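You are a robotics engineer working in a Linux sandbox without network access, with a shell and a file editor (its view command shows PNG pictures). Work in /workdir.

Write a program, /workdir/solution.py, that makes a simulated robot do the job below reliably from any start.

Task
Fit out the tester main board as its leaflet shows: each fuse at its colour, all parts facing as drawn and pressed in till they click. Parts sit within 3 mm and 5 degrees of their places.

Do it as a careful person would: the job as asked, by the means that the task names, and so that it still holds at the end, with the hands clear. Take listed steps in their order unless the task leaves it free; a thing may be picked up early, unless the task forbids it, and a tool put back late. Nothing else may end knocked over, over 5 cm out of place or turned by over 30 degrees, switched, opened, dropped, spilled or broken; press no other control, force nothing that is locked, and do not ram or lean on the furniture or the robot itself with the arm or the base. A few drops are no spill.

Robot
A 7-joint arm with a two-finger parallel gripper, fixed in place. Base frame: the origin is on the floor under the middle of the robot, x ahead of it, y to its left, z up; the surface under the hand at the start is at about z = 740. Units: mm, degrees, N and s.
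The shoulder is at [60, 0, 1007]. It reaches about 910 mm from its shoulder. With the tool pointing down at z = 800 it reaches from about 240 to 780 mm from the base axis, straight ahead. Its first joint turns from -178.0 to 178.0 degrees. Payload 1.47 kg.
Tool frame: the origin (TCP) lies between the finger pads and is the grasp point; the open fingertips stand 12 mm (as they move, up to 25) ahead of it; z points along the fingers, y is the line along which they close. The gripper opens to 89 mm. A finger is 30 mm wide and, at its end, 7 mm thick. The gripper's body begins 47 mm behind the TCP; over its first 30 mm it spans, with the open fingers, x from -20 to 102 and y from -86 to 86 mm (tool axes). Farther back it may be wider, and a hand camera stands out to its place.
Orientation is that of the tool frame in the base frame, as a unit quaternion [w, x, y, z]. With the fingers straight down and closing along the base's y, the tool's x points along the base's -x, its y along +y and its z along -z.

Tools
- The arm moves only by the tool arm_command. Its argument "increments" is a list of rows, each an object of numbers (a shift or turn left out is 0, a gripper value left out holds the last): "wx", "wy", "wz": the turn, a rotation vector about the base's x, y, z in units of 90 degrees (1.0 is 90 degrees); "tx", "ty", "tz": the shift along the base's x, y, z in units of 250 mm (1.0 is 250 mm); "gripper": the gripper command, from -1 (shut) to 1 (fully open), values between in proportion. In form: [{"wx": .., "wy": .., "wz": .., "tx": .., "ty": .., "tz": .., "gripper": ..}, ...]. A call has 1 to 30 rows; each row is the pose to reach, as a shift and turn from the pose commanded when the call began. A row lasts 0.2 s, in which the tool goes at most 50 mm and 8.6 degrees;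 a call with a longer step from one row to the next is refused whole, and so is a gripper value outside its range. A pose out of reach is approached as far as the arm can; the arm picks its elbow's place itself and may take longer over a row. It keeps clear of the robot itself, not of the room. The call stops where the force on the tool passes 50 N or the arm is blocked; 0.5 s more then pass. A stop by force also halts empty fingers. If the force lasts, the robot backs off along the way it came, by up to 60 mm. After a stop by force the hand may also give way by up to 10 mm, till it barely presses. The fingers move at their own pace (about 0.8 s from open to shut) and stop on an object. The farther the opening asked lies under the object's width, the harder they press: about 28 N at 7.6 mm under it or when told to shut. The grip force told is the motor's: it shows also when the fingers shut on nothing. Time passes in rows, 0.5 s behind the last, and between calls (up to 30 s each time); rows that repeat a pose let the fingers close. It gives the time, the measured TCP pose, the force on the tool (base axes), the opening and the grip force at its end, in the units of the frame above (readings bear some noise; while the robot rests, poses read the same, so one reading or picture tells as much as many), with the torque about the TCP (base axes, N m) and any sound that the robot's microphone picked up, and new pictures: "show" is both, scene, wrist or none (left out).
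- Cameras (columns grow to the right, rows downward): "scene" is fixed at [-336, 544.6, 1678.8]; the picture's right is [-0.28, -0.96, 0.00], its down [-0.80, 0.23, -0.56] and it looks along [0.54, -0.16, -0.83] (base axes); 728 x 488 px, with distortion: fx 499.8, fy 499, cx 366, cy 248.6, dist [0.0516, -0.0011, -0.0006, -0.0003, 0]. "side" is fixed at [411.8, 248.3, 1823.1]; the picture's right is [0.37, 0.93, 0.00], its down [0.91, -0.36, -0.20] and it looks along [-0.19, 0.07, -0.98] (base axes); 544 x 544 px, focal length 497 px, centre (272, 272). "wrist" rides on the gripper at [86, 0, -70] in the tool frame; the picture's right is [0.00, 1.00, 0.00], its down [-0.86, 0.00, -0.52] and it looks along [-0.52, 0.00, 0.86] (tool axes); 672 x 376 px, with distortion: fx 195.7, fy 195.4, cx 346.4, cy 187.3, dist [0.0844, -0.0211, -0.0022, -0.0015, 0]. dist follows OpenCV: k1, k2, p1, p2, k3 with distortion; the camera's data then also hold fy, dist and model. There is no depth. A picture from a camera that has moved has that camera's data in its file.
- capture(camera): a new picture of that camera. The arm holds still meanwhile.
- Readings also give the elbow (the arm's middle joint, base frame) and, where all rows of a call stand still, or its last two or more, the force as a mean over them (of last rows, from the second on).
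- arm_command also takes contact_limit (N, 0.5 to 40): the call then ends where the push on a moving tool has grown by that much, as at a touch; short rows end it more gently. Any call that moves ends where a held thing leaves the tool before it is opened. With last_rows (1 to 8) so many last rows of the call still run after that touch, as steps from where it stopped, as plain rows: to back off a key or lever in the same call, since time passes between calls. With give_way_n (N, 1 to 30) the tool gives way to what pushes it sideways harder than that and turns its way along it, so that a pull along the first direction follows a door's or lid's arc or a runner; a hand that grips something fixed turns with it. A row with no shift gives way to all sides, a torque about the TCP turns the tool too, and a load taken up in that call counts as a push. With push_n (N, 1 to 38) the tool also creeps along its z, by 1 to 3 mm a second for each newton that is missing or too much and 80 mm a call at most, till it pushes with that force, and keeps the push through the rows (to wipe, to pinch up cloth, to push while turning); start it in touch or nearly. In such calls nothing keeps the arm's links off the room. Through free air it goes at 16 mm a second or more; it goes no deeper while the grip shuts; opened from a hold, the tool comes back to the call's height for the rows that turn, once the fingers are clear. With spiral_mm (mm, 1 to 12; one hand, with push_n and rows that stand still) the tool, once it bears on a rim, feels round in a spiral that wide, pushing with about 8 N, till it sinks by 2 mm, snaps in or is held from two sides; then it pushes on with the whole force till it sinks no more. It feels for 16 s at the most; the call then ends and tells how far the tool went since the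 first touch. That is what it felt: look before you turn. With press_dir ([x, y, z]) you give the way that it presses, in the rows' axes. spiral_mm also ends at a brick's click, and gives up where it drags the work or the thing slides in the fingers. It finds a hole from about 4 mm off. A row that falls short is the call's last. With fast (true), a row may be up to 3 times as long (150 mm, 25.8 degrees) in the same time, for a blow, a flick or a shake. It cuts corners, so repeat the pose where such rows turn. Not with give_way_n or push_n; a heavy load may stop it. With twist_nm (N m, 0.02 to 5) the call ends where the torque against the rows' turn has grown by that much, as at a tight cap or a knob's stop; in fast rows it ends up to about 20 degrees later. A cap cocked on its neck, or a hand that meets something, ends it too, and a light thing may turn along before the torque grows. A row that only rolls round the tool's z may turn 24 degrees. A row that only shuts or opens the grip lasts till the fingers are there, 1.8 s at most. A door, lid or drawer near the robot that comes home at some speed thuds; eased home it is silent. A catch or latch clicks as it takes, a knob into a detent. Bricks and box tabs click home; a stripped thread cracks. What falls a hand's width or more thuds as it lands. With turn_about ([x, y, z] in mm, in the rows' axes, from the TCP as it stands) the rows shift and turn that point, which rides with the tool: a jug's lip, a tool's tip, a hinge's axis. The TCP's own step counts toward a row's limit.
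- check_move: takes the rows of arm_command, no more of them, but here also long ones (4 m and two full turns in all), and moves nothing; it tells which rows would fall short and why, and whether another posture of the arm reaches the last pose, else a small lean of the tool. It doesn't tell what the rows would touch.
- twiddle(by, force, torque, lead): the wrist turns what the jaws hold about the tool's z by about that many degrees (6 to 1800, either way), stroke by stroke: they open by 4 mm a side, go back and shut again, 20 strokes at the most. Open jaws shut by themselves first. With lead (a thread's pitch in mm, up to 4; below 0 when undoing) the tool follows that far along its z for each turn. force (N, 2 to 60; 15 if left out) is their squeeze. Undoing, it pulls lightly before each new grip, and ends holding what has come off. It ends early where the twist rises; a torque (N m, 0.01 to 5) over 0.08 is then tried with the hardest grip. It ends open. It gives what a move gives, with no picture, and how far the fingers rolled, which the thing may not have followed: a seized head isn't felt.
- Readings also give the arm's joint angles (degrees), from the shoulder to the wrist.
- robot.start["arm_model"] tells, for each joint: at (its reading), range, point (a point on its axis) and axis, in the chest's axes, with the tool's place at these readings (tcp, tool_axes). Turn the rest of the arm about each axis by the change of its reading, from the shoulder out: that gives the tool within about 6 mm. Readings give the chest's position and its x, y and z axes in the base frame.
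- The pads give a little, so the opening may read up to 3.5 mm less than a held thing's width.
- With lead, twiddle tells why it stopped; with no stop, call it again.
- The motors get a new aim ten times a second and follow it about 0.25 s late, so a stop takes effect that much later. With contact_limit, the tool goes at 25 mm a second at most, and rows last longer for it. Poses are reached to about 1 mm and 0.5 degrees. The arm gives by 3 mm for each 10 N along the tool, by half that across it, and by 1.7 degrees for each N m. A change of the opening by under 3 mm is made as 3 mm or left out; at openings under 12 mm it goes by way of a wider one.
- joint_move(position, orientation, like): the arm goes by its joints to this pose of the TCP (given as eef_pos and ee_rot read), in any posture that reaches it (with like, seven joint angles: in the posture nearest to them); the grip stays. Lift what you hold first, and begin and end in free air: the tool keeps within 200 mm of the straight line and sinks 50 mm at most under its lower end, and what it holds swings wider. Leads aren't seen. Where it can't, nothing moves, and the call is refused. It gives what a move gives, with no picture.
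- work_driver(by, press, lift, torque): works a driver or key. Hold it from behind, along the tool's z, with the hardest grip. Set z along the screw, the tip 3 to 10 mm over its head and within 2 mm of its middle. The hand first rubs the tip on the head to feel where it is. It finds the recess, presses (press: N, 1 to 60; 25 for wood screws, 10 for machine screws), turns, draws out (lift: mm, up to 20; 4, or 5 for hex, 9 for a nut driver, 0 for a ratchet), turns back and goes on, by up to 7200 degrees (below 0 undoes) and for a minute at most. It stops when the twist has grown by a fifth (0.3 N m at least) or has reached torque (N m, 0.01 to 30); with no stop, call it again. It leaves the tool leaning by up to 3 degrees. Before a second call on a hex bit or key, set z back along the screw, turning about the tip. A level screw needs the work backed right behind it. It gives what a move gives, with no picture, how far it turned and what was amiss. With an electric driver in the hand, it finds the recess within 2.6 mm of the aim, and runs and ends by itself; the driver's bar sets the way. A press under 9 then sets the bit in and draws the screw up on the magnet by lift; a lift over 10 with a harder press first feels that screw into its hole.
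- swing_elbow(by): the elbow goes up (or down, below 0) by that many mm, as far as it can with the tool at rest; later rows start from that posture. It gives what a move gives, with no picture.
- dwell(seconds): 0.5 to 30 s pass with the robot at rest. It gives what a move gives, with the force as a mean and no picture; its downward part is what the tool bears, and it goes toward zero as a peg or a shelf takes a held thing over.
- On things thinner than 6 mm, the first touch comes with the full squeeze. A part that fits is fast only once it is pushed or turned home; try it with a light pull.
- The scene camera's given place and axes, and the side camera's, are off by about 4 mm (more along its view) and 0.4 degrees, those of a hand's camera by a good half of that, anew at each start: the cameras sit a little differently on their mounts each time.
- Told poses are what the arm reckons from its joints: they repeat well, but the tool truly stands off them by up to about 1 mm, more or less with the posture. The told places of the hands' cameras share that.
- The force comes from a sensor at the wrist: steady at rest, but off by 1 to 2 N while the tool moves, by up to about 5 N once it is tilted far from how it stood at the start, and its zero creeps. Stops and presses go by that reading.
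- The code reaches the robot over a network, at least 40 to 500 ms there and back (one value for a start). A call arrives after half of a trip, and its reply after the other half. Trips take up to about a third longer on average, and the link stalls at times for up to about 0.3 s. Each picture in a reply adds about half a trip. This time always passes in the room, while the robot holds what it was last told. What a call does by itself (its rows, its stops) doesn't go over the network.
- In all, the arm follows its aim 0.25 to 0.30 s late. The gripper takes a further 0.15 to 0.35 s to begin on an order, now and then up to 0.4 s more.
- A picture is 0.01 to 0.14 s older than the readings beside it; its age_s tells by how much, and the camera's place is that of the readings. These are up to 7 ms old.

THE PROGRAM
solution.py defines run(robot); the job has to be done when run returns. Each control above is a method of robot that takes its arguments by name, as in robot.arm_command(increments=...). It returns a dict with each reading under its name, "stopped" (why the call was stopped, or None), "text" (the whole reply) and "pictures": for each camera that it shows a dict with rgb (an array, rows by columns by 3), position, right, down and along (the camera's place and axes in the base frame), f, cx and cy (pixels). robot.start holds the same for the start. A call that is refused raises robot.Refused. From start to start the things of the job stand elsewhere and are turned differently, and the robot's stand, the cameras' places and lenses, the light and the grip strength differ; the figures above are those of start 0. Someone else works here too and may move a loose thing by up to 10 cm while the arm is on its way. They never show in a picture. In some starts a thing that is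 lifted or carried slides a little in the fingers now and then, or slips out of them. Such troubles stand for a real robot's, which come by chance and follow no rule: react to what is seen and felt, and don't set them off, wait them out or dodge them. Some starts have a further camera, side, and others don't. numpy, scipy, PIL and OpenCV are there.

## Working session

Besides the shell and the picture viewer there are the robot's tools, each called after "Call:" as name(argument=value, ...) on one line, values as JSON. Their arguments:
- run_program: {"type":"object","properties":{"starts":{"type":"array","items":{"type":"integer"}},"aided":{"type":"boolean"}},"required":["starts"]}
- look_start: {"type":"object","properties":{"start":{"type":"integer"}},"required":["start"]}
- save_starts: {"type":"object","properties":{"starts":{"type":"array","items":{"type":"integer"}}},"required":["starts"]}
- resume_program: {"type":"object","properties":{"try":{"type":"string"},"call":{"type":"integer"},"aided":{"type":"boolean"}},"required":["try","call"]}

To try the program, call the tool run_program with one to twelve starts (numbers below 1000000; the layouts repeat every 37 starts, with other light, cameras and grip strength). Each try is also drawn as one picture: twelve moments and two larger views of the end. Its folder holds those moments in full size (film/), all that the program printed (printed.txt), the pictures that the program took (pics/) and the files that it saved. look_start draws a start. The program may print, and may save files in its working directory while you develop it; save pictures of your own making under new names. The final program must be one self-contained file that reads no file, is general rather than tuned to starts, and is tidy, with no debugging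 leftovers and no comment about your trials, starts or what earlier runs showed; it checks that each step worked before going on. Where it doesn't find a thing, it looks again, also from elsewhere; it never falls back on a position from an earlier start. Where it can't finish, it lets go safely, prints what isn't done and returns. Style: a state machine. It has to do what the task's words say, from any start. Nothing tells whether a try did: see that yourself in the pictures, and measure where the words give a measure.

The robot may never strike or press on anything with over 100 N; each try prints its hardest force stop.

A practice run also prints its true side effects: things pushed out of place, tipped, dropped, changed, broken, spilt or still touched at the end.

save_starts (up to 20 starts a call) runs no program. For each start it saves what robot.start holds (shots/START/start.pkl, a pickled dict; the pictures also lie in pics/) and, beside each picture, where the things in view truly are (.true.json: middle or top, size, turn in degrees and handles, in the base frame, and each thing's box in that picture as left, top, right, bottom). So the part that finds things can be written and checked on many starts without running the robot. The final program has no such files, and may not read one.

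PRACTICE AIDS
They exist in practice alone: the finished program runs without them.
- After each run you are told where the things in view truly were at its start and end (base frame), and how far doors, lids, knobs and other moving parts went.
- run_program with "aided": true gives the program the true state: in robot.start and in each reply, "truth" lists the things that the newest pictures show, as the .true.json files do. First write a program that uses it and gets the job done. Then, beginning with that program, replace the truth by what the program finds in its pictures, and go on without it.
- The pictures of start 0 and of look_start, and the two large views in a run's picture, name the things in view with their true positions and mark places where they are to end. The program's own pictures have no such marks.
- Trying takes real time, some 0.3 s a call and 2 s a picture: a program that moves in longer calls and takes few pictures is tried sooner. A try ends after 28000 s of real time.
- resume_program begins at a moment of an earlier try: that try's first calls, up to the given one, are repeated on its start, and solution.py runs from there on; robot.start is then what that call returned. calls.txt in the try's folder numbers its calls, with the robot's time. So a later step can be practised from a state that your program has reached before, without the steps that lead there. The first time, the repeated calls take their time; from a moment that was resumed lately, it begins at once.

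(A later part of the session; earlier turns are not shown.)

```bash
cd /workdir; cat src/60_job.py
```

```text
# ---------------------------------------------------------------- the job

BOARD_HEIGHT = 754
TABLE_VIEWS = [((side * x, y, 205), 20 * (-1) ** (x // 120), 25)
               for side, y in ((1, -120), (-1, 30)) for x in range(-360, 361, 120)]
BOARD_VIEWS = [((-60, 0, 165), 90, 0), ((-60, -130, 200), 0, 45), ((60, -130, 200), 0, 45),
               ((60, 0, 165), -90, 0), ((0, 40, 170), 0, 0)]


def viewpoint(eye, yaw, lean):
    """The tool's pose that has the camera at `eye`; at yaw 0 that is on the leaflet's side of the hand."""
    R = about(Z, yaw) @ about(X, lean) @ about(Z, -90) @ DOWNWARD
    return pose(R, eye - R @ LENS[:3, 3])


def close_viewpoints(point):
    """Poses of the tool from which the camera sees a point from near by."""
    tools = np.array([viewpoint(point, yaw, lean) for yaw in range(0, 360, 30) for lean in (-10, 15, 40)])
    rays = 140 * unit(np.array([(side, -0.15, 1) for side in (-0.45, 0.45)])) @ LENS[:3, :3].T
    return np.concatenate([tools @ pose(p=-ray) for ray in rays])


def on_board(part):
    return abs(part.middle[0]) < 150 and -92 < part.middle[1] < 120


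def beside(part, others):
    return any(other is not part and norm(other.middle - part.middle) < 75 for other in others)


class Job:
    """The state machine: each state is a method that gives the next state."""
    MOST_TROUBLES, MOST_SURVEYS, MOST_MOVES = 40, 12, 12

    def __init__(self, robot):
        self.robot, self.arm, self.scene = robot, Arm(robot), Scene()
        self.steps, self.suspects, self.hidden = list(STEPS), [], []
        self.plan, self.way_back, self.offset, self.idle_force = None, None, np.eye(4), np.zeros(3)
        self.troubles = self.setbacks = self.surveys = self.tries = self.checks = 0
        self.surveyed = self.holding = False

    def run(self):
        state = self.find_board
        while state:
            try:
                state = state()
            except (Trouble, self.robot.Refused) as trouble:
                print(f"{state.__name__}: {trouble}")
                self.troubles, self.setbacks = self.troubles + 1, self.setbacks + 1
                state = self.recover if self.troubles < self.MOST_TROUBLES + 3 else None
        undone = [f"{len(seats)} {kind.name}" for kind in KINDS if (seats := self.scene.free_seats(kind))]
        print("Not fitted: " + ", ".join(undone) if undone else "All parts are fitted.")

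    # ------------------------------------------------------------ looking

    def relief(self):
        return self.arm.relief(self.scene.bodies(*[self.plan.part] if self.holding else []))

    def tour(self, stations, shift=(0, 0, 0)):
        """Views from some stations, or from as near to each as the arm gets."""
        views, relief, changes = [], self.relief(), grid(range(-60, 240, 30), (0, -50, 50, -100, 100))
        self.arm.rise(relief)
        self.arm.grip(89)
        for eye, yaw, lean in stations:
            inward = unit((self.arm.model.shoulder - eye) * (1, 1, 0))
            tools = [viewpoint(np.add(eye, shift) + pull * inward, yaw + spin, lean) for pull, spin in changes]
            if self.arm.aim(tools, relief, abs(changes) @ (1 / 25, 1 / 100 if lean == 25 else 1 / 15)):
                views.append(self.arm.look())
        return views

    def circle(self, point, count=3):
        """Close views of a point from different sides."""
        views, relief, tools = [], self.relief(), close_viewpoints(point)
        self.arm.rise(relief)
        self.arm.grip(89)
        while len(views) < count and len(tools) and self.arm.aim(tools, relief):
            views.append(self.arm.look())
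            tools = tools[unit((tools @ LENS)[:, :3, 3] - point) @ unit(views[-1].eye - point) < 0.8]
        return views

    def find_board(self):
        """Finds the board roughly in the first pictures, else in more that the hand takes all round."""
        views = [View.of(picture, np.eye(4)) for picture in self.robot.start["pictures"].values()]
        start, axis = self.arm.tool, self.arm.model.shoulder * (1, 1, 0)
        for angle in (0, 30, -30, 60, -60, 90, -90):
            if angle:
                goal = pose(about(Z, angle), axis) @ pose(p=-axis) @ start
                self.arm.swing_to(goal, np.add(self.robot.start["joint angles"], angle * np.eye(7)[0]))
                views.append(self.arm.look())
            board = spot_board(views, BOARD_HEIGHT)
            if board is not None:
                self.arm.use_bench(board)
                return self.survey
        print("The board was not found.")

    def settle_frames(self, views):
        """Fixes the colour balance, the camera's seat and the bench frame from the first views."""
        gain = GREY / np.median(np.concatenate([table_colours(view) for view in views]), 0)
        for view in views:
            balance(view, gain)
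        board, mount, agreement = calibrate(views, slide_to_fit(views, BOARD, np.eye(4), 10))
        self.arm.use_bench(self.arm.bench @ board)
        if agreement < 0.6:
            raise Trouble("the board does not show clearly")
        self.arm.gain, self.arm.mount = gain, mount
        for view in views:
            view.camera = inv(board) @ view.camera @ mount

    def survey(self):
        """Looks over the whole bench, each time from other places, and lists the loose things anew."""
        self.surveys += 1
        if self.surveys > self.MOST_SURVEYS:
            return self.finish
        shift = about(Z, 137 * self.surveys) @ (35, 0, -15) * (self.surveys > 1)
        views = self.tour(TABLE_VIEWS + BOARD_VIEWS, shift)
        if self.arm.gain is None:
            self.settle_frames(views)
        self.scene.start_over(views)
        self.surveyed, self.setbacks, self.suspects = True, 0, []
        return self.choose

    def examine(self):
        """Looks closely at a place where things may not be as they were thought to be."""
        point = self.suspects.pop()
        self.scene.revise(self.circle(point), point)
        return self.choose

    # ------------------------------------------------------------ deciding

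    def next_plan(self, due):
        """The first good plan for the parts on the board and those that are due, else the best one."""
        loose = [part for part in self.scene.loose() if part.moves < self.MOST_MOVES]
        seats = {part: self.scene.open_seats(part) for part in due}
        planners = [Planner(self.arm, self.scene, part, True) for part in loose if on_board(part)]
        planners += [Planner(self.arm, self.scene, part) for part in loose if seats.get(part) and not on_board(part)]
        best = None
        for planner in planners:
            best = best_plan([best, planner.find_picks().plan(seats.get(planner.part, []))])
            if best and best.score > -1.5:
                return best
        if not best or best.score < -6:
            neighbours = [part for part in loose if part.moves < 2 and beside(part, [each.part for each in planners])]
            cost = 8 + 4 * min([planner.part.moves for planner in planners], default=0)
            plans = [Planner(self.arm, self.scene, part, True).find_picks().shifting(cost) for part in neighbours]
            plans += [way(planner) for planner in planners for way in (Planner.fetching, Planner.dragging)]
            best = best_plan([best] + plans)
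        return best

    def choose(self):
        """Picks the next thing to do, going by the leaflet's steps."""
        if self.troubles >= self.MOST_TROUBLES:
            return self.finish
        if self.suspects:
            return self.examine
        lost = any(self.scene.missing(kind) > 0 for step in self.steps for kind in step)
        if lost and not self.surveyed or self.setbacks >= 3:
            return self.survey
        while self.steps and not any(map(self.scene.free_seats, self.steps[0])):
            self.steps.pop(0)
        if not self.steps:
            return self.check
        for part in self.scene.loose():
            seat = self.scene.seat_under(part)
            if seat is not None and not part.pressed:
                self.plan = Plan(part, np.zeros((), GRASP), seat, seat, (None, None))
                return self.press
        self.plan = self.next_plan([part for part in self.scene.loose() if part.kind in self.steps[0]])
        if not self.plan:
            self.tries += 1
            if self.tries < 3:
                return self.survey
            self.steps, self.tries = self.steps[1:], 0
        elif self.plan.part.doubtful:
            self.suspects.append(self.plan.part.middle)
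            self.plan.part.examined = True
        else:
            return self.approach
        return self.choose

    # ------------------------------------------------------------ handling a part

    def approach(self):
        """Goes over the part and makes sure that it still lies there, unless it has proved hidden from there."""
        arm, part, grasp, relief = self.arm, self.plan.part, self.plan.grasp, self.relief()
        part.failed_grasps.append(part.pose @ grasp["pose"])
        arm.rise(relief)
        arm.grip(grasp["opening"])
        if not arm.travel(arm.over(backed(part.pose @ grasp["pose"]), relief), self.plan.pick_posture, relief):
            self.setbacks += 0.5
            return self.choose
        before = part.pose
        if not self.scene.confirm(part, arm.look()) and all(norm(part.middle - place) > 4 for place in self.hidden):
            self.suspects.append(part.middle)
            self.hidden.append(part.middle)
            part.failed_grasps.pop()
            self.setbacks += 0.5
            return self.choose
        if norm((part.pose - before)[:3, 3]) > 2.5 or angle_between(part.pose, before) > 6:
            part.failed_grasps.pop()
            return self.choose
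        return getattr(self, self.plan.manner)

    def drag(self):
        """Slides a part along under the tips of the shut fingers."""
        arm, plan, part = self.arm, self.plan, self.plan.part
        self.suspects.append(part.middle)
        part.moves += 1
        if not 1 < arm.ease_to(lifted(part.pose @ plan.grasp["pose"], -5), 3, Z) < 8:
            raise Trouble(f"the fingertips missed the {part.kind.name}")
        held = inv(part.pose) @ arm.tool
        arm.nudge(-1.5 * Z)
        arm.line(plan.goal @ held, 6, contact_limit=9)
        self.scene.put(part, arm.tool @ inv(held))
        self.suspects[-1], self.tries = part.middle, 0
        arm.line(lifted(arm.tool, 30), 8)
        return self.choose

    def pick(self):
        arm, part, grasp = self.arm, self.plan.part, self.plan.grasp
        self.idle_force = arm.force
        if arm.ease_to(part.pose @ grasp["pose"], 4) > 2.5:
            raise Trouble(f"the fingers met something on their way to the {part.kind.name}")
        arm.grip(0)
        if arm.width < 4:
            raise Trouble(f"the fingers missed the {part.kind.name}")
        grasp["pose"] = inv(part.pose) @ arm.tool
        self.way_back = Plan(part, grasp, part.pose, None, (arm.joints, arm.joints))
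        self.holding, self.surveyed, self.tries, part.moves = True, False, 0, part.moves + 1
        arm.load = apply(inv(grasp["pose"]), part.shape.skin(4.5)[0])
        return self.lift if self.scene.wedge(part) is None else self.hang

    def hang(self):
        """Lets a foam hang on the fuse that is wedged in it; it slides off slowly, and the blades then touch its top."""
        arm, part, touches = self.arm, self.plan.part, 0
        depth = FOAM_TOP - apply(part.pose, BLADE_ENDS)[:, 2].min()
        on_top = pose(p=3 * part.pose[:3, 1] + depth * Z) @ self.scene.wedge(part) @ arm.tool
        self.suspects.append(on_top[:3, 3])
        arm.line(lifted(arm.tool, depth + 4), 4, contact_limit=7)
        for cycle in range(45):
            arm.line(lifted(on_top, 4), 4)
            for _ in range(min(cycle, 4)):
                arm.wait(30)
            touches += bool(arm.line(lifted(on_top, -4), 2, contact_limit=3))
            if touches > 2 + cycle / 3:
                return self.lift
        part.moves += 5
        self.give_up()

    def lift(self):
        """Lifts the gripped part; where it catches under something, tries again a little to the side."""
        arm, planner = self.arm, Planner(self.arm, self.scene, self.plan.part)
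        start, height = arm.tool, 1.5
        for shift in [planner.slide_out(), *planner.sidesteps()]:
            if shift.any():
                arm.line(pose(p=(*shift, height)) @ start, 4, contact_limit=6)
            if not arm.line(backed(arm.tool), 6, contact_limit=7):
                return self.carry if abs(arm.width - self.plan.grasp["width"] + 0.3) <= 2 else self.put_aside
            height = max(height, (arm.tool - start)[2, 3] - 2.5)
        return self.pull if on_board(planner.part) else self.give_up()

    def pull(self):
        """Draws out a part that is jammed on the board with a steady pull, to which it yields slowly."""
        arm, start = self.arm, self.plan.part.pose @ self.plan.grasp["pose"]
        for step in range(130):
            felt, risen = arm.force - self.idle_force, (arm.tool - start)[2, 3]
            if risen > 14 and felt[2] > -6:
                return self.put_aside
            if risen < step / 15 - 2:
                break
            if felt[2] < -25:
                arm.wait(8)
            else:
                arm.nudge(np.r_[np.clip(felt[:2] / 6, -1, 1), 2.2])
        self.give_up()

    def give_up(self):
        """Has a part that does not come up let go of where it is."""
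        self.plan = self.way_back
        raise Trouble(f"the {self.plan.part.kind.name} does not come up")

    def put_aside(self):
        """Plans to set down a part that may sit askew in the fingers."""
        self.plan.grasp["width"] = np.nan
        self.plan = Planner(self.arm, self.scene, self.plan.part, True).holding(self.plan).shifting() or self.way_back
        return self.carry

    def carry(self):
        plan, relief = self.plan, self.relief()
        if self.arm.travel(self.arm.over(backed(plan.goal @ plan.grasp["pose"]), relief), plan.place_posture, relief):
            return self.set_down if np.isnan(plan.grasp["width"]) or plan is self.way_back else self.align
        if plan is self.way_back:
            raise Trouble(f"there is no way to carry the {plan.part.kind.name}")
        return self.rethink

    def rethink(self):
        """Plans anew for the part in the hand; failing that, it goes back to where it lay."""
        plan, self.tries = self.plan, self.tries + 1
        planner = Planner(self.arm, self.scene, plan.part, True).holding(plan)
        self.plan = self.tries < 4 and planner.plan([] if plan.seat is None else [plan.seat]) or self.way_back
        return self.carry

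    def align(self):
        """Sees how the part sits in the fingers and, over a seat, just where the board is."""
        arm, plan, part = self.arm, self.plan, self.plan.part
        view, tool = arm.look(fingers_hidden=False), arm.tool
        bodies = self.scene.bodies(part) + [(finger_shape(round(arm.width)), tool)]
        expected = tool @ inv(plan.grasp["pose"])
        fit = fit_in_hand(part.kind, view, bodies, expected, tool)
        if fit.quality < 0.6 * part.kind.believable:
            if plan.seat is not None:
                raise Trouble(f"the {part.kind.name} does not show in the fingers")
            self.suspects.append(plan.goal[:3, 3])
            return self.set_down
        grasp = inv(fit.pose) @ tool
        slid, turned = norm((grasp - plan.grasp["pose"])[:3, 3]), angle_between(grasp, plan.grasp["pose"])
        plan.grasp["pose"], arm.load = grasp, apply(inv(grasp), part.shape.skin(4.5)[0])
        if 15 < turned < 165:
            return self.put_aside
        if slid > 3 or turned > 7:
            return self.rethink
        if plan.seat is None:
            return self.set_down
        patch = view.patch(plan.seat[:3, 3], 100, 1.2).against(bodies + [(part.shape, fit.pose)])
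        self.offset = align_edges(BOARD, [patch], np.eye(4), FREE[:2], (2, 2))[0]
        return self.insert

    def insert(self):
        """Lowers the pins into their slots, feeling for them if need be, and pushes till the part clicks.

        A fuse would turn in the fingers if it were rubbed over its holder, so it is dabbed on instead.
        """
        arm, plan, part = self.arm, self.plan, self.plan.part
        home, fuse = self.offset @ plan.goal @ plan.grasp["pose"], part.kind in FUSES
        pins, floor = -part.shape.bounds[0, 2], home[2, 3]
        entered = floor + (pins - 2.5 if fuse else pins / 2 + 2)
        if arm.ease_to(lifted(home, pins + 3), 4, Z) > 4:
            raise Trouble(f"something is in the way of the {part.kind.name}")
        clicks = arm.clicks
        for shift in (0, 1.2, -1.2, 2.4, -2.4) if fuse else (0,):
            if shift:
                arm.nudge(2.5 * Z)
            arm.nudge((pose(p=(0, shift, pins + 1.5)) @ home - arm.tool)[:3, 3])
            zero = arm.force
            arm.push_down(entered, 6 if fuse else 13, zero)
            if arm.clicks > clicks or arm.tool[2, 3] < entered:
                break
        if not fuse and arm.clicks == clicks and arm.tool[2, 3] > entered:
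            arm.feel_in()
        if arm.clicks == clicks and arm.tool[2, 3] < entered:
            arm.push_down(floor - 3, 30, zero)
        stands = -2 < arm.tool[2, 3] - floor < 7 if fuse else arm.tool[2, 3] < entered
        if arm.clicks > clicks or stands:
            self.release()
            if arm.clicks == clicks:
                return self.press
            part.seat, self.setbacks = plan.seat, 0
            return self.choose
        self.tries += 1
        if self.tries > 2:
            if part.fit.lead < 250:
                part.pose, self.way_back.goal = part.pose @ HALF_TURN, self.way_back.goal @ HALF_TURN
                self.way_back.grasp["pose"] = HALF_TURN @ self.way_back.grasp["pose"]
            raise Trouble(f"the {part.kind.name} does not go in")
        if arm.line(lifted(arm.tool, 30), 12):
            raise Trouble(f"the {part.kind.name} did not come up")
        return self.align

    def press(self):
        """Presses a part that stands in its seat home with the shut fingers."""
        arm, part, seat, relief = self.arm, self.plan.part, self.plan.seat, self.relief()
        part.pressed = True
        arm.rise(relief)
        arm.grip(0)
        top = seat[:3, 3] + (part.shape.bounds[1, 2] + finger_tip(0)) * Z
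        if arm.aim(pose(about(Z, np.arange(0, 360, 90)) @ DOWNWARD, top), relief, (0, 1, 0, 1)):
            goal = pose(arm.tool[:3, :3], top)
            arm.ease_to(lifted(goal, 8), 4)
            arm.nudge(np.zeros(3))
            clicks = arm.clicks
            arm.push_down(top[2] - 3, 32, arm.force)
            if arm.clicks > clicks or abs(arm.tool[2, 3] - top[2]) < 1.6:
                part.seat, part.pose = seat, seat
            arm.line(lifted(arm.tool, 30), 12)
        if part.seat is None:
            self.suspects.append(part.middle)
        return self.choose

    def set_down(self):
        plan = self.plan
        left = self.arm.ease_to(lifted(plan.goal @ plan.grasp["pose"], -4), 3)
        if left > 12 and plan is not self.way_back:
            raise Trouble(f"something is in the way of the {plan.part.kind.name}")
        self.release()
        if np.isnan(plan.grasp["width"]) or plan is self.way_back:
            self.suspects.append(plan.part.middle)
        else:
            plan.part.pose = at_rest(plan.part.shape, plan.goal)[0]
        return self.choose

    def release(self):
        """Lets go of the part at the plan's goal and draws the hand away."""
        arm, plan = self.arm, self.plan
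        arm.grip(max(plan.grasp["span"], arm.width) + Planner.RELEASE)
        self.holding, self.tries, arm.load = False, 0, arm.load[:0]
        self.scene.put(plan.part, plan.goal)
        if arm.line(backed(arm.tool), 8) or not arm.rise(self.relief()):
            raise Trouble("stopped while drawing the hand away")

    def recover(self):
        """Takes a held part back to where it lay; otherwise draws the hand away, to look at the place."""
        arm, place = self.arm, self.arm.tool[:3, 3] * (1, 1, 0)
        if self.holding and arm.width > 4:
            self.suspects.append(self.plan.goal[:3, 3])
            if self.plan is not self.way_back:
                self.plan = self.way_back
                return self.carry
            arm.ease_to(lifted(arm.tool, TABLE - arm.tool[2, 3]), 3)
        if self.holding:
            self.scene.drop(self.plan.part)
        self.holding, arm.load = False, arm.load[:0]
        if arm.width > 4:
            arm.grip(arm.width + 6)
        arm.line(backed(arm.tool), 8)
        if not self.surveys or self.arm.gain is None:
            return self.survey
        self.suspects.append(place)
        return self.choose

    # ------------------------------------------------------------ ending

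    def check(self):
        """Looks the board over; parts that do not show in their seats count as loose again."""
        self.checks += 1
        views = self.tour(BOARD_VIEWS)
        wrong = [part for part in self.scene.parts if part.seat is not None and not self.scene.in_seat(part, views)]
        for part in wrong:
            print(f"A {part.kind.name} does not sit right.")
            part.seat, part.pressed = None, False
            self.suspects.append(part.middle)
        self.steps = list(STEPS)
        return self.choose if wrong and self.checks < 3 else self.finish

    def finish(self):
        """Takes the open hand well clear of the board."""
        self.arm.rise(self.relief())
        self.arm.grip(89)
        self.arm.line(lifted(self.arm.tool, max(0, 150 - self.arm.tool[2, 3])))


def run(robot):
    Job(robot).run()
```

```bash
cd /workdir; cat dev/hook.py; ls -la --time-style=full-iso runs/036_start1 runs/037_start7 runs/038_start7 | head -60; tail -5 runs/036_start1/log.txt; tail -5 runs/038_start7/log.txt
```

```text
# ================= DEV HOOK
import pickle as _pk, time as _tm, traceback as _tb
_L=open('log.txt','a',buffering=1); _E=[]; _n=[0]
def _log(*a): print(*[str([float(f'{v:.1f}') if abs(v)<30 else int(round(v)) for v in x.ravel()]).replace(' ','').replace('.0,',',').replace('.0]',']') if isinstance(x,np.ndarray) else (f'{x:.2f}' if isinstance(x,(float,np.floating)) else x) for x in a],file=_L)
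def _dev(A,B): return np.r_[(A-B)[:3,3],rotvec(A[:3,:3]@B[:3,:3].T)]
def _desc(p):
    g=p.grasp; a=p.part.pose@g['pose']; b=p.goal@g['pose']; lean=lambda T:f"{np.degrees(np.arccos(min(1,-T[2,2])))*np.sign(T[2,0]+1e-6):.0f}"
    return f"{p.part.kind.name} {p.part.middle.round().astype(int).tolist()} up{p.part.pose[2,:3].round(1).tolist()} ".replace(', ',',')+f"{'SKEW ' if np.isnan(g['width']) else ''}{'xyz'[abs(g['pose'][:3,1]).argmax()]} h{g['hold']:.0f} +{g['opening']-g['span']} {lean(a)}>{lean(b)} s{p.score:.1f} "+(p.manner.upper()+' ')*(p.manner!='pick')+(f'IN {p.seat[0,3]:.0f}' if p.seat is not None else f"park{p.goal[:2,3].round().astype(int).tolist()} up{p.goal[2,:3].round().astype(int).tolist()}".replace(' ',''))
def _snap(tag,**k):
    j=_J[0]; _E.append(dict(tag=tag,n=_n[0],parts=[(KINDS.index(p.kind),p.pose.copy(),p.seat is not None) for p in j.scene.parts],foams=[T for _,T in j.scene.foams],bench=j.arm.bench,mount=j.arm.mount,gain=j.arm.gain,tool=j.arm.tool,joints=j.arm.joints,width=j.arm.width,
        part=j.scene.parts.index(j.plan.part) if j.plan and j.plan.part in j.scene.parts else None,grasp=j.plan and j.plan.grasp.copy(),goal=j.plan and j.plan.goal,**k)); _pk.dump(_E[-1],_P); _P.flush()
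_P=open('events.pkl','ab'); _J=[]
def _wrap(o,name,after=None,before=None):
    f=getattr(o,name) if not isinstance(o,dict) else o[name]
    def g(*a,**k):
        pre=before(*a,**k) if before else None
        t=_tm.process_time(); r=f(*a,**k)
        if after: after(r,pre,_tm.process_time()-t,*a,**k)
        return r
    g.__name__=name
    o.__setitem__(name,g) if isinstance(o,dict) else setattr(o,name,g)
def _looked(v,pre,t,arm,**k): _n[0]+=1; v.n=_n[0]; _snap('look',camera=v.camera,hidden=k.get('fingers_hidden',True))
_wrap(Arm,'look',_looked); _wrap(Job,'__init__',before=lambda j,r:_J.append(j))
_wrap(Job,'next_plan',lambda p,pre,t,j,due:(_log(f"[{j.arm.reply['time']:.0f}s] PLAN",p and _desc(p),f'cpu{t:.0f}',*( ['q',p.part.fit.quality,'l',int(p.part.fit.lead)] if p and not p.part.moves else [])),_snap('plan')))
def _parts(ps):
    for p in ps: _log('   ',p.kind.name,p.middle,p.pose[2,:3],'q',p.fit.quality,'l',int(p.fit.lead))
_wrap(Scene,'start_over',lambda r,pre,t,s,v:(_log('SURVEY',len(v),'parts',len(s.parts),f'cpu{t:.0f}','missing',[k.name for k in KINDS if s.missing(k)],'mount',_dev(_J[0].arm.mount,np.eye(4))),_snap('survey')))
def _rev(r,pre,t,s,v,pt):
    _log('  EXAMINE',pt,[x.n for x in v],f'cpu{t:.0f}','dropped',[(p.kind.name,p.middle.round().tolist(),round(p.fit.quality,1)) for p in pre if p not in s.parts])
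    for p in s.parts:
        if p not in pre or pre[p] is not p.pose: _log('   ','new' if p not in pre else _dev(p.pose,pre[p]),p.kind.name,p.middle,p.pose[2,:3],'q',p.fit.quality,'l',int(p.fit.lead))
    _snap('revise',point=pt)
_wrap(Scene,'revise',_rev,lambda s,v,pt:{p:p.pose for p in s.parts})
_F=[]; _wrap(Fit,'__init__',lambda r,pre,t,f,*a,**k:(_F.append(f),_F.__delitem__(slice(0,-8))))
_wrap(Scene,'confirm',lambda r,pre,t,s,p,v:_log('  confirm',v.n,r,_dev(p.pose,pre)[[0,1,5]],'q',np.array([f.quality for f in _F[-2:]]),'a',int(_F[-1].area)),lambda s,p,v:p.pose)
def _inh(f,pre,t,kind,v,bodies,exp,moves):
    T=_J[0].arm.tool; _log('  inhand',v.n,_dev(inv(T)@f.pose@pose(p=kind.shape.middle),inv(T)@exp@pose(p=kind.shape.middle)),'c',f.colours,'e',f.edges,'a',int(f.area),'w',_J[0].arm.width,np.array([(x.score-_F[-1].score*0)/kind.shape.typical_area for x in _F])); _snap('inhand',expected=exp,fit=f.pose)
_wrap(globals(),'fit_in_hand',_inh,lambda *a:_F.clear())
def _ease(r,pre,t,a,goal,force,*k):
    if r>1.5 and not (force==3 and 2.5<r<5.5): _log('  ease left',r,(a.tool-goal)[:3,3],'F',np.array(a.reply['contact_force']),(a.reply['stopped'] or '')[:45])
_wrap(Arm,'ease_to',_ease)
def _push(r,pre,t,a,*x):
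    j=_J[0]; ins=j.holding; home=j.offset@j.plan.goal@j.plan.grasp['pose'] if ins else pose(a.tool[:3,:3],j.plan.seat[:3,3]+(j.plan.part.shape.bounds[1,2]+finger_tip(0))*Z)
    if x and x[1] in (6,13) and a.tool[2,3]<x[0] and a.clicks==pre[2]: return
    _log(('  push' if ins else '  PRESS') if x else '  SPIRAL',a.clicks>pre[2],x[1] if x else '','from',(pre[0]-home)[:3,3],'to',_dev(a.tool,home),f"{a.reply['time']-pre[1]:.0f}s",'Fmax',max(_N,key=lambda f:f[2])-x[2] if x and _N else '',(a.reply['stopped'] or '')[17:50])
_N=[]; _wrap(Arm,'nudge',lambda r,pre,t,a,s:_N.append(a.force))
for _m in ('push_down','feel_in'): _wrap(Arm,_m,_push,lambda a,*x:(a.tool,a.reply['time'],a.clicks,_N.clear()))
_wrap(Planner,'slide_out',lambda r,*x:r[:2].any() and _log('  slide',r))
def _cmd(r,pre,t,a,*x,**k):
    s=a.reply['stopped']; h=[l for l in a.reply['text'].split('\n') if l.startswith('heard')]
    if 'push_n' not in k and (h and h!=['heard: snap'] or s and 'as much as was asked' not in s): _log('  !!',s and s[:100],h,a.tool[:3,3],'w',a.width,'F',np.array(a.reply['contact_force']),a.joints.round())
_wrap(Arm,'command',_cmd)
def _sw(r,pre,t,a,g,q):
    if r and a.reply['time']-pre[0]>3.5+abs(a.joints-pre[1]).max()/40: _log('  detour?',a.reply['time']-pre[0],pre[1].round(),a.joints.round())
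    if not r or abs(a.joints-q).max()>15 or 'heard' in a.reply['text']: _log('  swing',r,q.round(),a.joints.round(),[l for l in a.reply['text'].split('\n') if l.startswith('heard')])
_wrap(Arm,'swing_to',_sw,lambda a,g,q:(a.reply['time'],a.joints))
_wrap(Trouble,'__init__',before=lambda e,m:_log('  TROUBLE',m,_J[0].arm.tool[:3,3],'w',_J[0].arm.width,(_J[0].arm.reply.get('stopped') or '')[:90],_J[0].arm.joints.round()))
def _car(j):
    p=j.plan
    if getattr(j,'_seen',None) is not p and _E[-1]['tag']!='plan' and not any(e['tag']=='plan' for e in _E[-2:]): _log('  replan','BACK' if p is j.way_back else _desc(p))
    if not np.isnan(p.grasp['width']) and abs(j.arm.width-p.grasp['width'])>1.2: _log('  width',j.arm.width,p.grasp['width'])
_wrap(Job,'carry',before=_car)
_wrap(Planner,'sidesteps',lambda r,*x:_Q.__setitem__(0,r))
_wrap(Job,'lift',lambda r,pre,t,j:j.arm.reply['time']-pre>6 and _log('  LIFT',j.arm.reply['time']-pre,_Q[0]),lambda j:j.arm.reply['time'])
_Q=[0]
_wrap(Job,'lift',lambda r,pre,t,j:(abs(j.arm.width-pre)>1.5) and _log('  WIDTH',j.arm.width,pre),lambda j:float(j.plan.grasp['width']))
_wrap(Scene,'in_seat',lambda r,pre,t,s,p,v:_log('  seat',r,p.kind.name,_dev(_F[-3].pose,p.pose),'q',_F[-3].quality,'rev',_F[-2].score/_F[-3].score,'up',_F[-1].score/_F[-3].score,(_F[-1].pose-p.pose)[2,3]))
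def _wt(r,pre,t,a,s):
    _W.append(1)
    if len(_W)%4==1: _log('  wait',a.reply['time'],a.tool[:3,3],'F',a.force-_J[0].idle_force,'w',a.width)
_W=[]; _wrap(Arm,'wait',_wt)
for _m in ('hang','pull','put_aside'): _wrap(Job,_m,lambda r,pre,t,j,m=_m:_log(' ',m.upper(),'done',j.arm.reply['time']-pre),lambda j,m=_m:(_log(' ',m.upper()),j.arm.reply['time'])[1])
def _jm(robot):
    f=robot.joint_move
    def g(**k):
        try: return f(**k)
        except robot.Refused as e: _log('  refused',str(e)[:260]); raise
    robot.joint_move=g
_run=run
def run(robot):
    try: _jm(robot)
    except Exception: pass
    try: _run(robot)
    except Exception: _log(_tb.format_exc()); raise
    finally: _log('END',_J[0].arm.reply['time'],'pictures',_n[0],'cpu',_tm.process_time(),'troubles',_J[0].troubles)
def _restore(robot,run,n,shot=None):
    """a Job in the state of look n of an earlier run"""
    import glob,os
    d=glob.glob(f'/workdir/runs/{run}')[0]; f=open(d+'/events.pkl','rb')
    while True:
        e=_pk.load(f)
        if e['tag']=='look' and e['n']==n: break
    s0=_pk.load(open(d+'/start.pkl' if os.path.exists(d+'/start.pkl') else f"/workdir/shots/{run.split('start')[1]}/start.pkl",'rb'))
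    for k in ('arm_model','chest axes','chest position'): robot.start[k]=s0[k]
    j=Job(robot); a=j.arm; a.use_bench(e['bench']); a.mount,a.gain=e['mount'],e['gain']; j.surveys=1
    j.scene.foams=[(S,T) for (S,_),T in zip(FOAMS,e['foams'])]; j.scene.foam_homes=list(e['foams'])
    for k,T,seated in e['parts']:
        p=Part(KINDS[k],type('F',(),dict(pose=T,quality=4,lead=999,score=9))(),[]); p.examined=True; j.scene.parts.append(p)
        if seated: p.seat=min(p.kind.seats,key=lambda S:norm((S-T)[:3,3]))
    a.look(); j.e=e; j.part=None if e['part'] is None else j.scene.parts[e['part']]
    return j
_wrap(Job,'__init__',lambda r,pre,t,j,robot:_pk.dump({k:v for k,v in robot.start.items() if k!='pictures'},open('start.pkl','wb')))
def _sh(t,a,ref=np.eye(4)):
    r=a.reply; print(t,_dev(a.tool,ref).round(1),(a.bench[:3,:3].T@r['contact_force']).round(1),a.width,round(r['time']),(r['stopped'] or '')[:50],*[l for l in r['text'].split('\n') if l.startswith('heard')])
runs/036_start1:
total 1272
drwxr-xr-x  4 agent agent    4096 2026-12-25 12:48:11.040382025 +0000 .
drwxr-xr-x 75 agent agent    4096 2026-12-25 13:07:40.848431366 +0000 ..
-rw-r--r--  1 agent agent    1105 1970-01-01 00:00:00.000000000 +0000 calls.txt
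-rw-r--r--  1 agent agent    8452 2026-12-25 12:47:19.324379844 +0000 events.pkl
drwxr-xr-x  2 agent agent    4096 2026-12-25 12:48:11.024382025 +0000 film
-rw-r--r--  1 agent agent 1136314 1970-01-01 00:00:00.000000000 +0000 film.png
-rw-r--r--  1 agent agent      45 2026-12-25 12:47:19.848379866 +0000 log.txt
drwxr-xr-x  2 agent agent    4096 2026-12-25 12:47:45.417964537 +0000 pics
-rw-r--r--  1 agent agent     918 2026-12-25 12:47:45.432380945 +0000 printed.txt
-rw-r--r--  1 agent agent  117115 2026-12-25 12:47:16.149309242 +0000 solution.py
-rw-r--r--  1 agent agent    1447 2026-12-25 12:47:17.779984238 +0000 start.pkl

runs/037_start7:
total 1272
drwxr-xr-x  4 agent agent    4096 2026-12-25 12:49:22.724385049 +0000 .
drwxr-xr-x 75 agent agent    4096 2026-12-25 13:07:40.848431366 +0000 ..
-rw-r--r--  1 agent agent    1415 1970-01-01 00:00:00.000000000 +0000 calls.txt
-rw-r--r--  1 agent agent    8452 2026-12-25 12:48:31.448382886 +0000 events.pkl
drwxr-xr-x  2 agent agent    4096 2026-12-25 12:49:22.704385048 +0000 film
-rw-r--r--  1 agent agent 1138221 1970-01-01 00:00:00.000000000 +0000 film.png
-rw-r--r--  1 agent agent      49 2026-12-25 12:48:32.040382911 +0000 log.txt
drwxr-xr-x  2 agent agent    4096 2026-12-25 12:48:54.689793004 +0000 pics
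-rw-r--r--  1 agent agent     914 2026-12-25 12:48:54.704383867 +0000 printed.txt
-rw-r--r--  1 agent agent  117115 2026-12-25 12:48:27.921875598 +0000 solution.py
-rw-r--r--  1 agent agent    1447 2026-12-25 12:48:29.657656619 +0000 start.pkl

runs/038_start7:
total 1532
drwxr-xr-x  4 agent agent    4096 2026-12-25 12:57:47.396406335 +0000 .
drwxr-xr-x 75 agent agent    4096 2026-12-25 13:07:40.848431366 +0000 ..
-rw-r--r--  1 agent agent    1750 1970-01-01 00:00:00.000000000 +0000 calls.txt
-rw-r--r--  1 agent agent   25241 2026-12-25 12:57:36.056405857 +0000 events.pkl
drwxr-xr-x  2 agent agent    4096 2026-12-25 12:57:47.384406335 +0000 film
-rw-r--r--  1 agent agent 1385850 1970-01-01 00:00:00.000000000 +0000 film.png
-rw-r--r--  1 agent agent     364 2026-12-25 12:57:36.056405857 +0000 log.txt
drwxr-xr-x  2 agent agent    4096 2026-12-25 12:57:35.202792663 +0000 pics
-rw-r--r--  1 agent agent     906 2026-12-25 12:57:36.056405857 +0000 printed.txt
-rw-r--r--  1 agent agent  117513 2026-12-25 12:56:42.837068898 +0000 solution.py
-rw-r--r--  1 agent agent    1447 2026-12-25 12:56:44.765949568 +0000 start.pkl
  confirm 2 True [0.2,0.3,0.5] q [4,4] a 525
  confirm 2 True [0.1,0.1,0.2] q [4.3,4.3] a 531
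  !! stopped in row 3: the force on the tool passed its limit at 50 N (the readings are from after the st [] [-299,-26.7,31] w 10.90 F [-0.4,-1.8,3.7] [91,32,-14,107,11,43,40]
  EXAMINE [-298,-26.5,11] [3, 4, 5] cpu1 dropped []
    [-0.6,0.7,-0.4,-0.3,-0.7,-14.7] red fuse [-299,-25.8,10.6] [-0,-0,1] q 3.67 l 1600
```

```bash
cd /workdir; cat src/40_arm.py
```

```text
# ---------------------------------------------------------------- the arm

class Kinematics:
    """Forward and inverse kinematics for many postures at once, in any one frame."""
    MAST = (-100, 168, 0)
    LOWEST = (-180, -55, -180, -180, -180, -15, -180)

    def __init__(self, start, base):
        model = start["arm_model"]
        chest = base @ pose(np.array(start["chest axes"]).T, start["chest position"])
        self.zero, self.limits = np.array(model["at"]), np.array(model["range"])
        self.points = apply(chest, np.array(model["point"]))
        self.axes = unit(np.array(model["axis"]) @ chest[:3, :3].T)
        self.tool = chest @ pose(np.array(model["tool_axes"]).T, model["tcp"])
        self.chest, self.shoulder, self.mast = chest, self.points[0], apply(chest, np.array([self.MAST]))[0]
        self.limits[:, 0] = np.maximum(self.limits[:, 0], self.LOWEST)

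    def forward(self, q):
        """Tool poses, and a point on each joint's axis and its direction."""
        R = turn((q - self.zero)[..., None] * self.axes)
        links = pose(R, self.points - (R @ self.points[:, :, None])[..., 0])
        for i in range(1, 7):
            links[:, i] = links[:, i - 1] @ links[:, i]
        points = apply(links, self.points[:, None])[:, :, 0]
        return links[:, 6] @ self.tool, points, (links[..., :3, :3] @ self.axes[:, :, None])[..., 0]

    def strain(self, q):
        """How awkward postures are, and the slope of that."""
        weight = np.array([0, 0, 1 / 60, 0, 1 / 110, 0, 1 / 250]) ** 2
        over = (q - np.clip(q, self.limits[:, 0] + 25, self.limits[:, 1] - 25)) / 15
        return (weight * q * q + over ** 2).sum(1), 2 * weight * q + over / 7.5

    def clear(self, joints, relief):
        """Whether the links, given by the points on the joints' axes, are clear of the stand's mast and the bench."""
        share = np.linspace(0, 1, 8)[:, None]
        links = np.concatenate([(1 - share) * joints[:, [a]] + share * joints[:, [b]] for a, b in ((1, 3), (3, 5), (5, 6))], 1)
        ball = 55 * unit(grid((-1, 0, 1), (-1, 0, 1), (-1, -0.01)))
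        return ((norm((links - self.mast)[..., :2], axis=2) > 85).all(1)
                & (relief.gap(pose(p=links[:, [13, 14, 15, 23]]), ball, Relief.WIDE) > 5).all(1))

    def solve(self, goal, q, steps=30, relax=True):
        """Postures that reach the goals, starting from q, and whether each does."""
        for left in range(steps, -1, -1):
            tool, points, axes = self.forward(q)
            spin = rotvec(goal[..., :3, :3] @ tool[:, :3, :3].swapaxes(1, 2))
            error = np.c_[(goal[..., :3, 3] - tool[:, :3, 3]) / 300, np.radians(spin)]
            if left == 0:
                return q, norm(error, axis=1) < 2e-3
            Jt = np.concatenate([np.cross(axes, tool[:, None, :3, 3] - points) / 300, axes], 2)
            J = Jt.swapaxes(1, 2)
            ease = np.clip(-150 * self.strain(q)[1], -10, 10) * (relax and left > 6)
            ease = np.radians(ease)[..., None]
            step = ease + Jt @ np.linalg.solve(J @ Jt + 1e-3 * np.eye(6), error[..., None] - J @ ease)
            step = np.degrees(step[..., 0])
            step /= np.maximum(1, abs(step).max(1, keepdims=True) / 25)
            q = np.clip(q + step, self.limits[:, 0] + 5, self.limits[:, 1] - 5)

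    def postures(self, goals):
        """Several postures for each goal, and their strain; infinite where one fails or can't lift the tool clear."""
        seeds = np.array([[swing, 0, -swing, 90, twist, 60, roll] for roll in (-110, 0, 110)
                          for swing, twist in ((0, 0), (-25, 50), (25, -50))], float)
        wrist = (goals[:, :3, 3] - 200 * goals[:, :3, 2] - self.shoulder) @ self.chest[:3, :3]
        q = np.tile(seeds, (len(goals), 1, 1))
        q[..., 0] += np.degrees(np.arctan2(wrist[:, 1], wrist[:, 0]))[:, None]
        goals = np.repeat(goals, len(seeds), 0)
        q, ok = self.solve(goals, q.reshape(-1, 7))
        ok &= self.solve(lifted(backed(goals), np.maximum(78 - goals[:, 2, 3], -15)), q, 8, False)[1]
        strain = np.where(ok, self.strain(q)[0], np.inf)
        return q.reshape(-1, len(seeds), 7), strain.reshape(-1, len(seeds))


@lru_cache(None)
def finger_points(width, opening):
    """Points on the space that the fingers' ends sweep as they shut from an opening to a width."""
    tip, inner, outer = finger_tip(width), width / 2 + 0.8, opening / 2
    pieces = (((-15.5, 15.5), (inner, outer + 7), (tip - 30, tip)),
              ((-10, 10), (outer + 7, outer + 15), (tip - 30, tip - 9)))
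    shape = Shape(*[box("black", x, side * np.array(y), z) for x, y, z in pieces for side in (-1, 1)])
    return np.concatenate([shape.wire(5)[0], shape.corners.reshape(-1, 3)])


@lru_cache(None)
def body_points(opening):
    """Points on the rest of the hand."""
    links = finger_shape(opening)
    points = np.concatenate([PALM.skin(22)[0], PALM.wire(22)[0], PALM.corners.reshape(-1, 3),
                             links.corners.reshape(-1, 3), links.wire(20)[0]])
    points = points[points[:, 2] < -12]
    return points[np.unique(np.round(points / 9), axis=0, return_index=True)[1]]


def way_out(tools):
    """The steepest way up that open fingers can take without brushing what stands between them."""
    return unit(Z - tools[..., 2, 1, None] * tools[..., :3, 1])


def backed(tools, distance=25):
    return pose(p=distance * way_out(tools)) @ tools


class Trouble(Exception):
    """A step did not go as planned."""


class Arm:
    """The robot, commanded in the bench frame."""
    HOVER, CRUISE = 48, 95

    def __init__(self, robot):
        self.robot, self.reply = robot, robot.start
        self.mount, self.gain, self.bias, self.load = np.eye(4), None, np.zeros(3), np.zeros((0, 3))
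        self.refused, self.clicks = np.zeros((0, 7)), 0
        self.use_bench(np.eye(4))

    def use_bench(self, bench):
        self.bench, self.model = bench, Kinematics(self.robot.start, inv(bench))
        column = Shape(box("white", span(0, 170), span(0, 170), (-300, 70)))
        self.column = column, pose(self.model.chest[:3, :3], self.model.shoulder)

    def relief(self, bodies):
        """All that the arm has to keep clear of, given the bodies on the bench."""
        return Relief(bodies + [(SURROUNDINGS, np.eye(4)), self.column])

    @property
    def tool(self):
        rotation = Rotation.from_quat(np.roll(self.reply["ee_rot"], -1))
        return inv(self.bench) @ pose(rotation.as_matrix(), self.reply["eef_pos"] + self.bias)

    @property
    def joints(self):
        return np.array(self.reply["joint angles"])

    @property
    def width(self):
        return self.reply["grip_width"]

    @property
    def force(self):
        return self.bench[:3, :3].T @ self.reply.get("mean force", self.reply["contact_force"])

    @property
    def outline(self):
        """Points on the hand and on what it holds."""
        opening = round(self.width)
        return np.concatenate([finger_points(opening, opening), body_points(opening), self.load])

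    def look(self, fingers_hidden=True):
        """A new view from the hand's camera, whose place also corrects the told place of the tool."""
        view = View.of(self.robot.capture(camera="wrist")["pictures"]["wrist"], inv(self.bench))
        self.bias = self.bias + self.bench[:3, :3] @ (view.camera @ inv(LENS) - self.tool)[:3, 3]
        view.camera = view.camera @ self.mount
        view.hide_hand(self.width if fingers_hidden else None, inv(LENS @ self.mount))
        if self.gain is not None:
            balance(view, self.gain)
        return view

    def note(self, reply):
        """Takes in a reply of the robot; gives the reason if it stopped."""
        self.reply = reply
        heard = [line for line in reply["text"].splitlines() if line.startswith("heard")]
        self.clicks += any("snap" in line or "click" in line for line in heard)
        if len(self.load) and self.width < 4:
            self.load = self.load[:0]
            raise Trouble("the part slipped out of the fingers")
        return reply["stopped"]

    def command(self, rows, **options):
        return self.note(self.robot.arm_command(increments=rows, **options))

    def wait(self, seconds):
        self.note(self.robot.dwell(seconds=seconds))

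    def grip(self, opening):
        self.command([{"gripper": float(np.clip(opening / 44.4 - 1, -1, 1))}])

    def line(self, goal, step=35, **options):
        """Moves straight; gives the reason if the robot stopped on the way."""
        shift = self.bench[:3, :3] @ (goal - self.tool)[:3, 3]
        spin = self.bench[:3, :3] @ rotvec(goal[:3, :3] @ self.tool[:3, :3].T)
        count = int(min(max(norm(shift) / step, norm(spin) / 8), 29)) + 1
        rows = np.outer(np.arange(1, count + 1) / count, np.r_[shift / 250, spin / 90]).tolist()
        return self.command([dict(zip(("tx", "ty", "tz", "wx", "wy", "wz"), row)) for row in rows], **options)

    def ease_to(self, goal, force, way=None):
        """Comes down on a pose, along the fingers' way out unless told another, till it touches with a force.

        Gives the distance that is left.
        """
        entry = backed(goal) if way is None else pose(p=12 * way) @ goal
        if entry[2, 3] > self.tool[2, 3] - 3 or not self.line(entry, contact_limit=force + 2):
            self.line(goal, 6, contact_limit=force)
        return norm((goal - self.tool)[:3, 3])

    def nudge(self, shift):
        """Shifts the place that the motors aim at, and rests there to feel the force."""
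        return self.command([dict(zip(("tx", "ty", "tz"), (self.bench[:3, :3] @ shift / 250).tolist()))] * 3)

    def push_down(self, floor, force, zero):
        """Pushes down till it clicks, gets below a height or takes a force, then eases off.

        The arm yields askew under load, which would jam the pins; so each step also gives way sideways.
        """
        clicks, aim, felt = self.clicks, self.tool[:3, 3], self.force - zero
        for _ in range(25):
            if self.clicks > clicks or self.tool[2, 3] < floor or felt[2] > force:
                break
            step = np.r_[np.clip(felt[:2] / 4, -1.5, 1.5), -2.2]
            if self.nudge(step):
                return
            aim, felt = aim + step, self.force - zero
        if felt[2] > 4:
            self.nudge(self.tool[:3, 3] - aim)

    def feel_in(self):
        """Feels round for the slots under what is held, till it sinks into them."""
        self.command([{"tz": 0.0}] * 4, push_n=9, spiral_mm=2.5, press_dir=[0, 0, -1])

    def at(self, goal, tolerance=2.5):
        return norm((goal - self.tool)[:3, 3]) < tolerance and angle_between(goal, self.tool) < tolerance

    def over(self, T, relief):
        """The lowest pose straight over T that is well clear of everything."""
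        lowest = apply(T, self.outline)[:, 2].min()
        return lifted(T, max(0, self.HOVER - lowest, 12 - relief.gap(T, self.outline, Relief.WIDE)))

    def aloft(self, T, posture):
        """The pose over T that is as near to cruising height as the arm gets from a posture, and its posture."""
        tools = lifted(T, np.linspace(max(0, self.CRUISE - apply(T, self.outline)[:, 2].min()), 0, 5))
        q, reached = self.model.solve(tools, np.tile(posture, (5, 1)), 10, False)
        best = np.r_[reached[:-1], True].argmax()
        return tools[best], q[best]

    def rise(self, relief):
        """Lifts the hand straight up; tells whether it is then clear of everything."""
        clear = self.over(self.tool, relief)
        top = self.aloft(clear, self.joints)[0]
        if not self.at(top, 4):
            self.line(top, 20)
        return self.tool[2, 3] > clear[2, 3] - 6

    def postures(self, goals, relief):
        """Several postures for each goal, and their strain (infinite where one fails or collides)."""
        q, strain = self.model.postures(goals)
        clear = self.model.clear(self.model.forward(q.reshape(-1, 7))[1], relief).reshape(strain.shape)
        clear &= (abs(q[:, :, None] - self.refused).max(3) > 15).all(2)
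        return q, np.where(clear, strain, np.inf)

    def routes(self, goal, posture):
        """Lists of postures to pass through on the way to a goal, the most direct first."""
        yield posture[None]
        for rise, shares in itertools.product((0, 25, 55, 90, 140, 200), ([0.5], [0, 1], [0.33, 0.67], [0, 0.5, 1])):
            shares = np.array(shares)[:, None]
            q = self.joints + shares * (posture - self.joints)
            places = self.tool[:3, 3] + shares * (goal - self.tool)[:3, 3] + rise * Z
            q, reached = self.model.solve(pose(self.model.forward(q)[0][:, :3, :3], places), q, 10, False)
            if reached.all():
                yield np.concatenate([q, posture[None]])

    def safe(self, route, relief, over_table):
        """Whether a route stays in free air and, if asked, keeps the tool over the table."""
        stops = np.concatenate([self.joints[None], route])
        q = np.concatenate([np.linspace(a, b, int(abs(b - a).max() / 2.5) + 3)[1:] for a, b in zip(stops, stops[1:])])
        tools, joints, _ = self.model.forward(q)
        places, ends = tools[:, :2, 3], tools[[0, -1], :2, 3]
        low, high = np.minimum(ends.min(0) - 12, (-370, -140)), np.maximum(ends.max(0) + 12, (360, 170))
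        if over_table and ((places < low) | (places > high)).any():
            return False
        lowest = apply(tools, self.outline)[..., 2].min()
        return (lowest > self.HOVER - 14 and relief.gap(tools, self.outline, Relief.WIDE).min() > 4
                and self.model.clear(joints[len(joints) // 8:], relief).all())

    def travel(self, goal, posture, relief):
        """Goes through free air to a pose, in the posture nearest to a given one; tells whether there was a way.

        Moves by the joints may sag, so they begin and end high up.
        """
        if not self.rise(relief):
            raise Trouble("stopped while lifting")
        (nearest,), (reached,) = self.model.solve(goal, posture[None], 12, False)
        top, nearest = self.aloft(goal, nearest)
        routes = (route for over_table in (True, False)[len(self.load) == 0:] for route in self.routes(top, nearest)
                  if self.safe(route, relief, over_table))
        for route in itertools.islice(routes, 3 * int(reached)):
            if all(map(self.swing_to, [*self.model.forward(route)[0][:-1], top], route)):
                if not self.at(goal, 4) and self.line(goal, 20):
                    raise Trouble("stopped on the way down")
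                return True
        self.refused = np.vstack([self.refused[-15:], posture])
        return False

    def swing_to(self, goal, posture):
        """Moves by the joints, unless the robot refuses."""
        goal = self.bench @ goal
        try:
            reply = self.robot.joint_move(
                position=(goal[:3, 3] - self.bias).tolist(), like=posture.tolist(),
                orientation=np.roll(Rotation.from_matrix(goal[:3, :3]).as_quat(), 1).tolist())
        except self.robot.Refused:
            return False
        if self.note(reply):
            raise Trouble("stopped on the way")
        return True

    def aim(self, tools, relief, costs=0):
        """Goes to the handiest of some poses, or as low over it as is safe; tells whether it could."""
        tools = np.array([self.over(T, relief) for T in tools])
        q, strain = self.postures(tools, relief)
        cost = np.where(strain < 4, strain, np.inf) + (abs(q - self.joints).max(2) / 110) ** 2 + np.reshape(costs, (-1, 1))
        for _ in range(3):
            best = np.unravel_index(cost.argmin(), cost.shape)
            if cost[best] < np.inf and self.travel(tools[best[0]], q[best], relief):
                return True
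            cost[abs(q - q[best]).max(2) < 25] = np.inf
        return False
```

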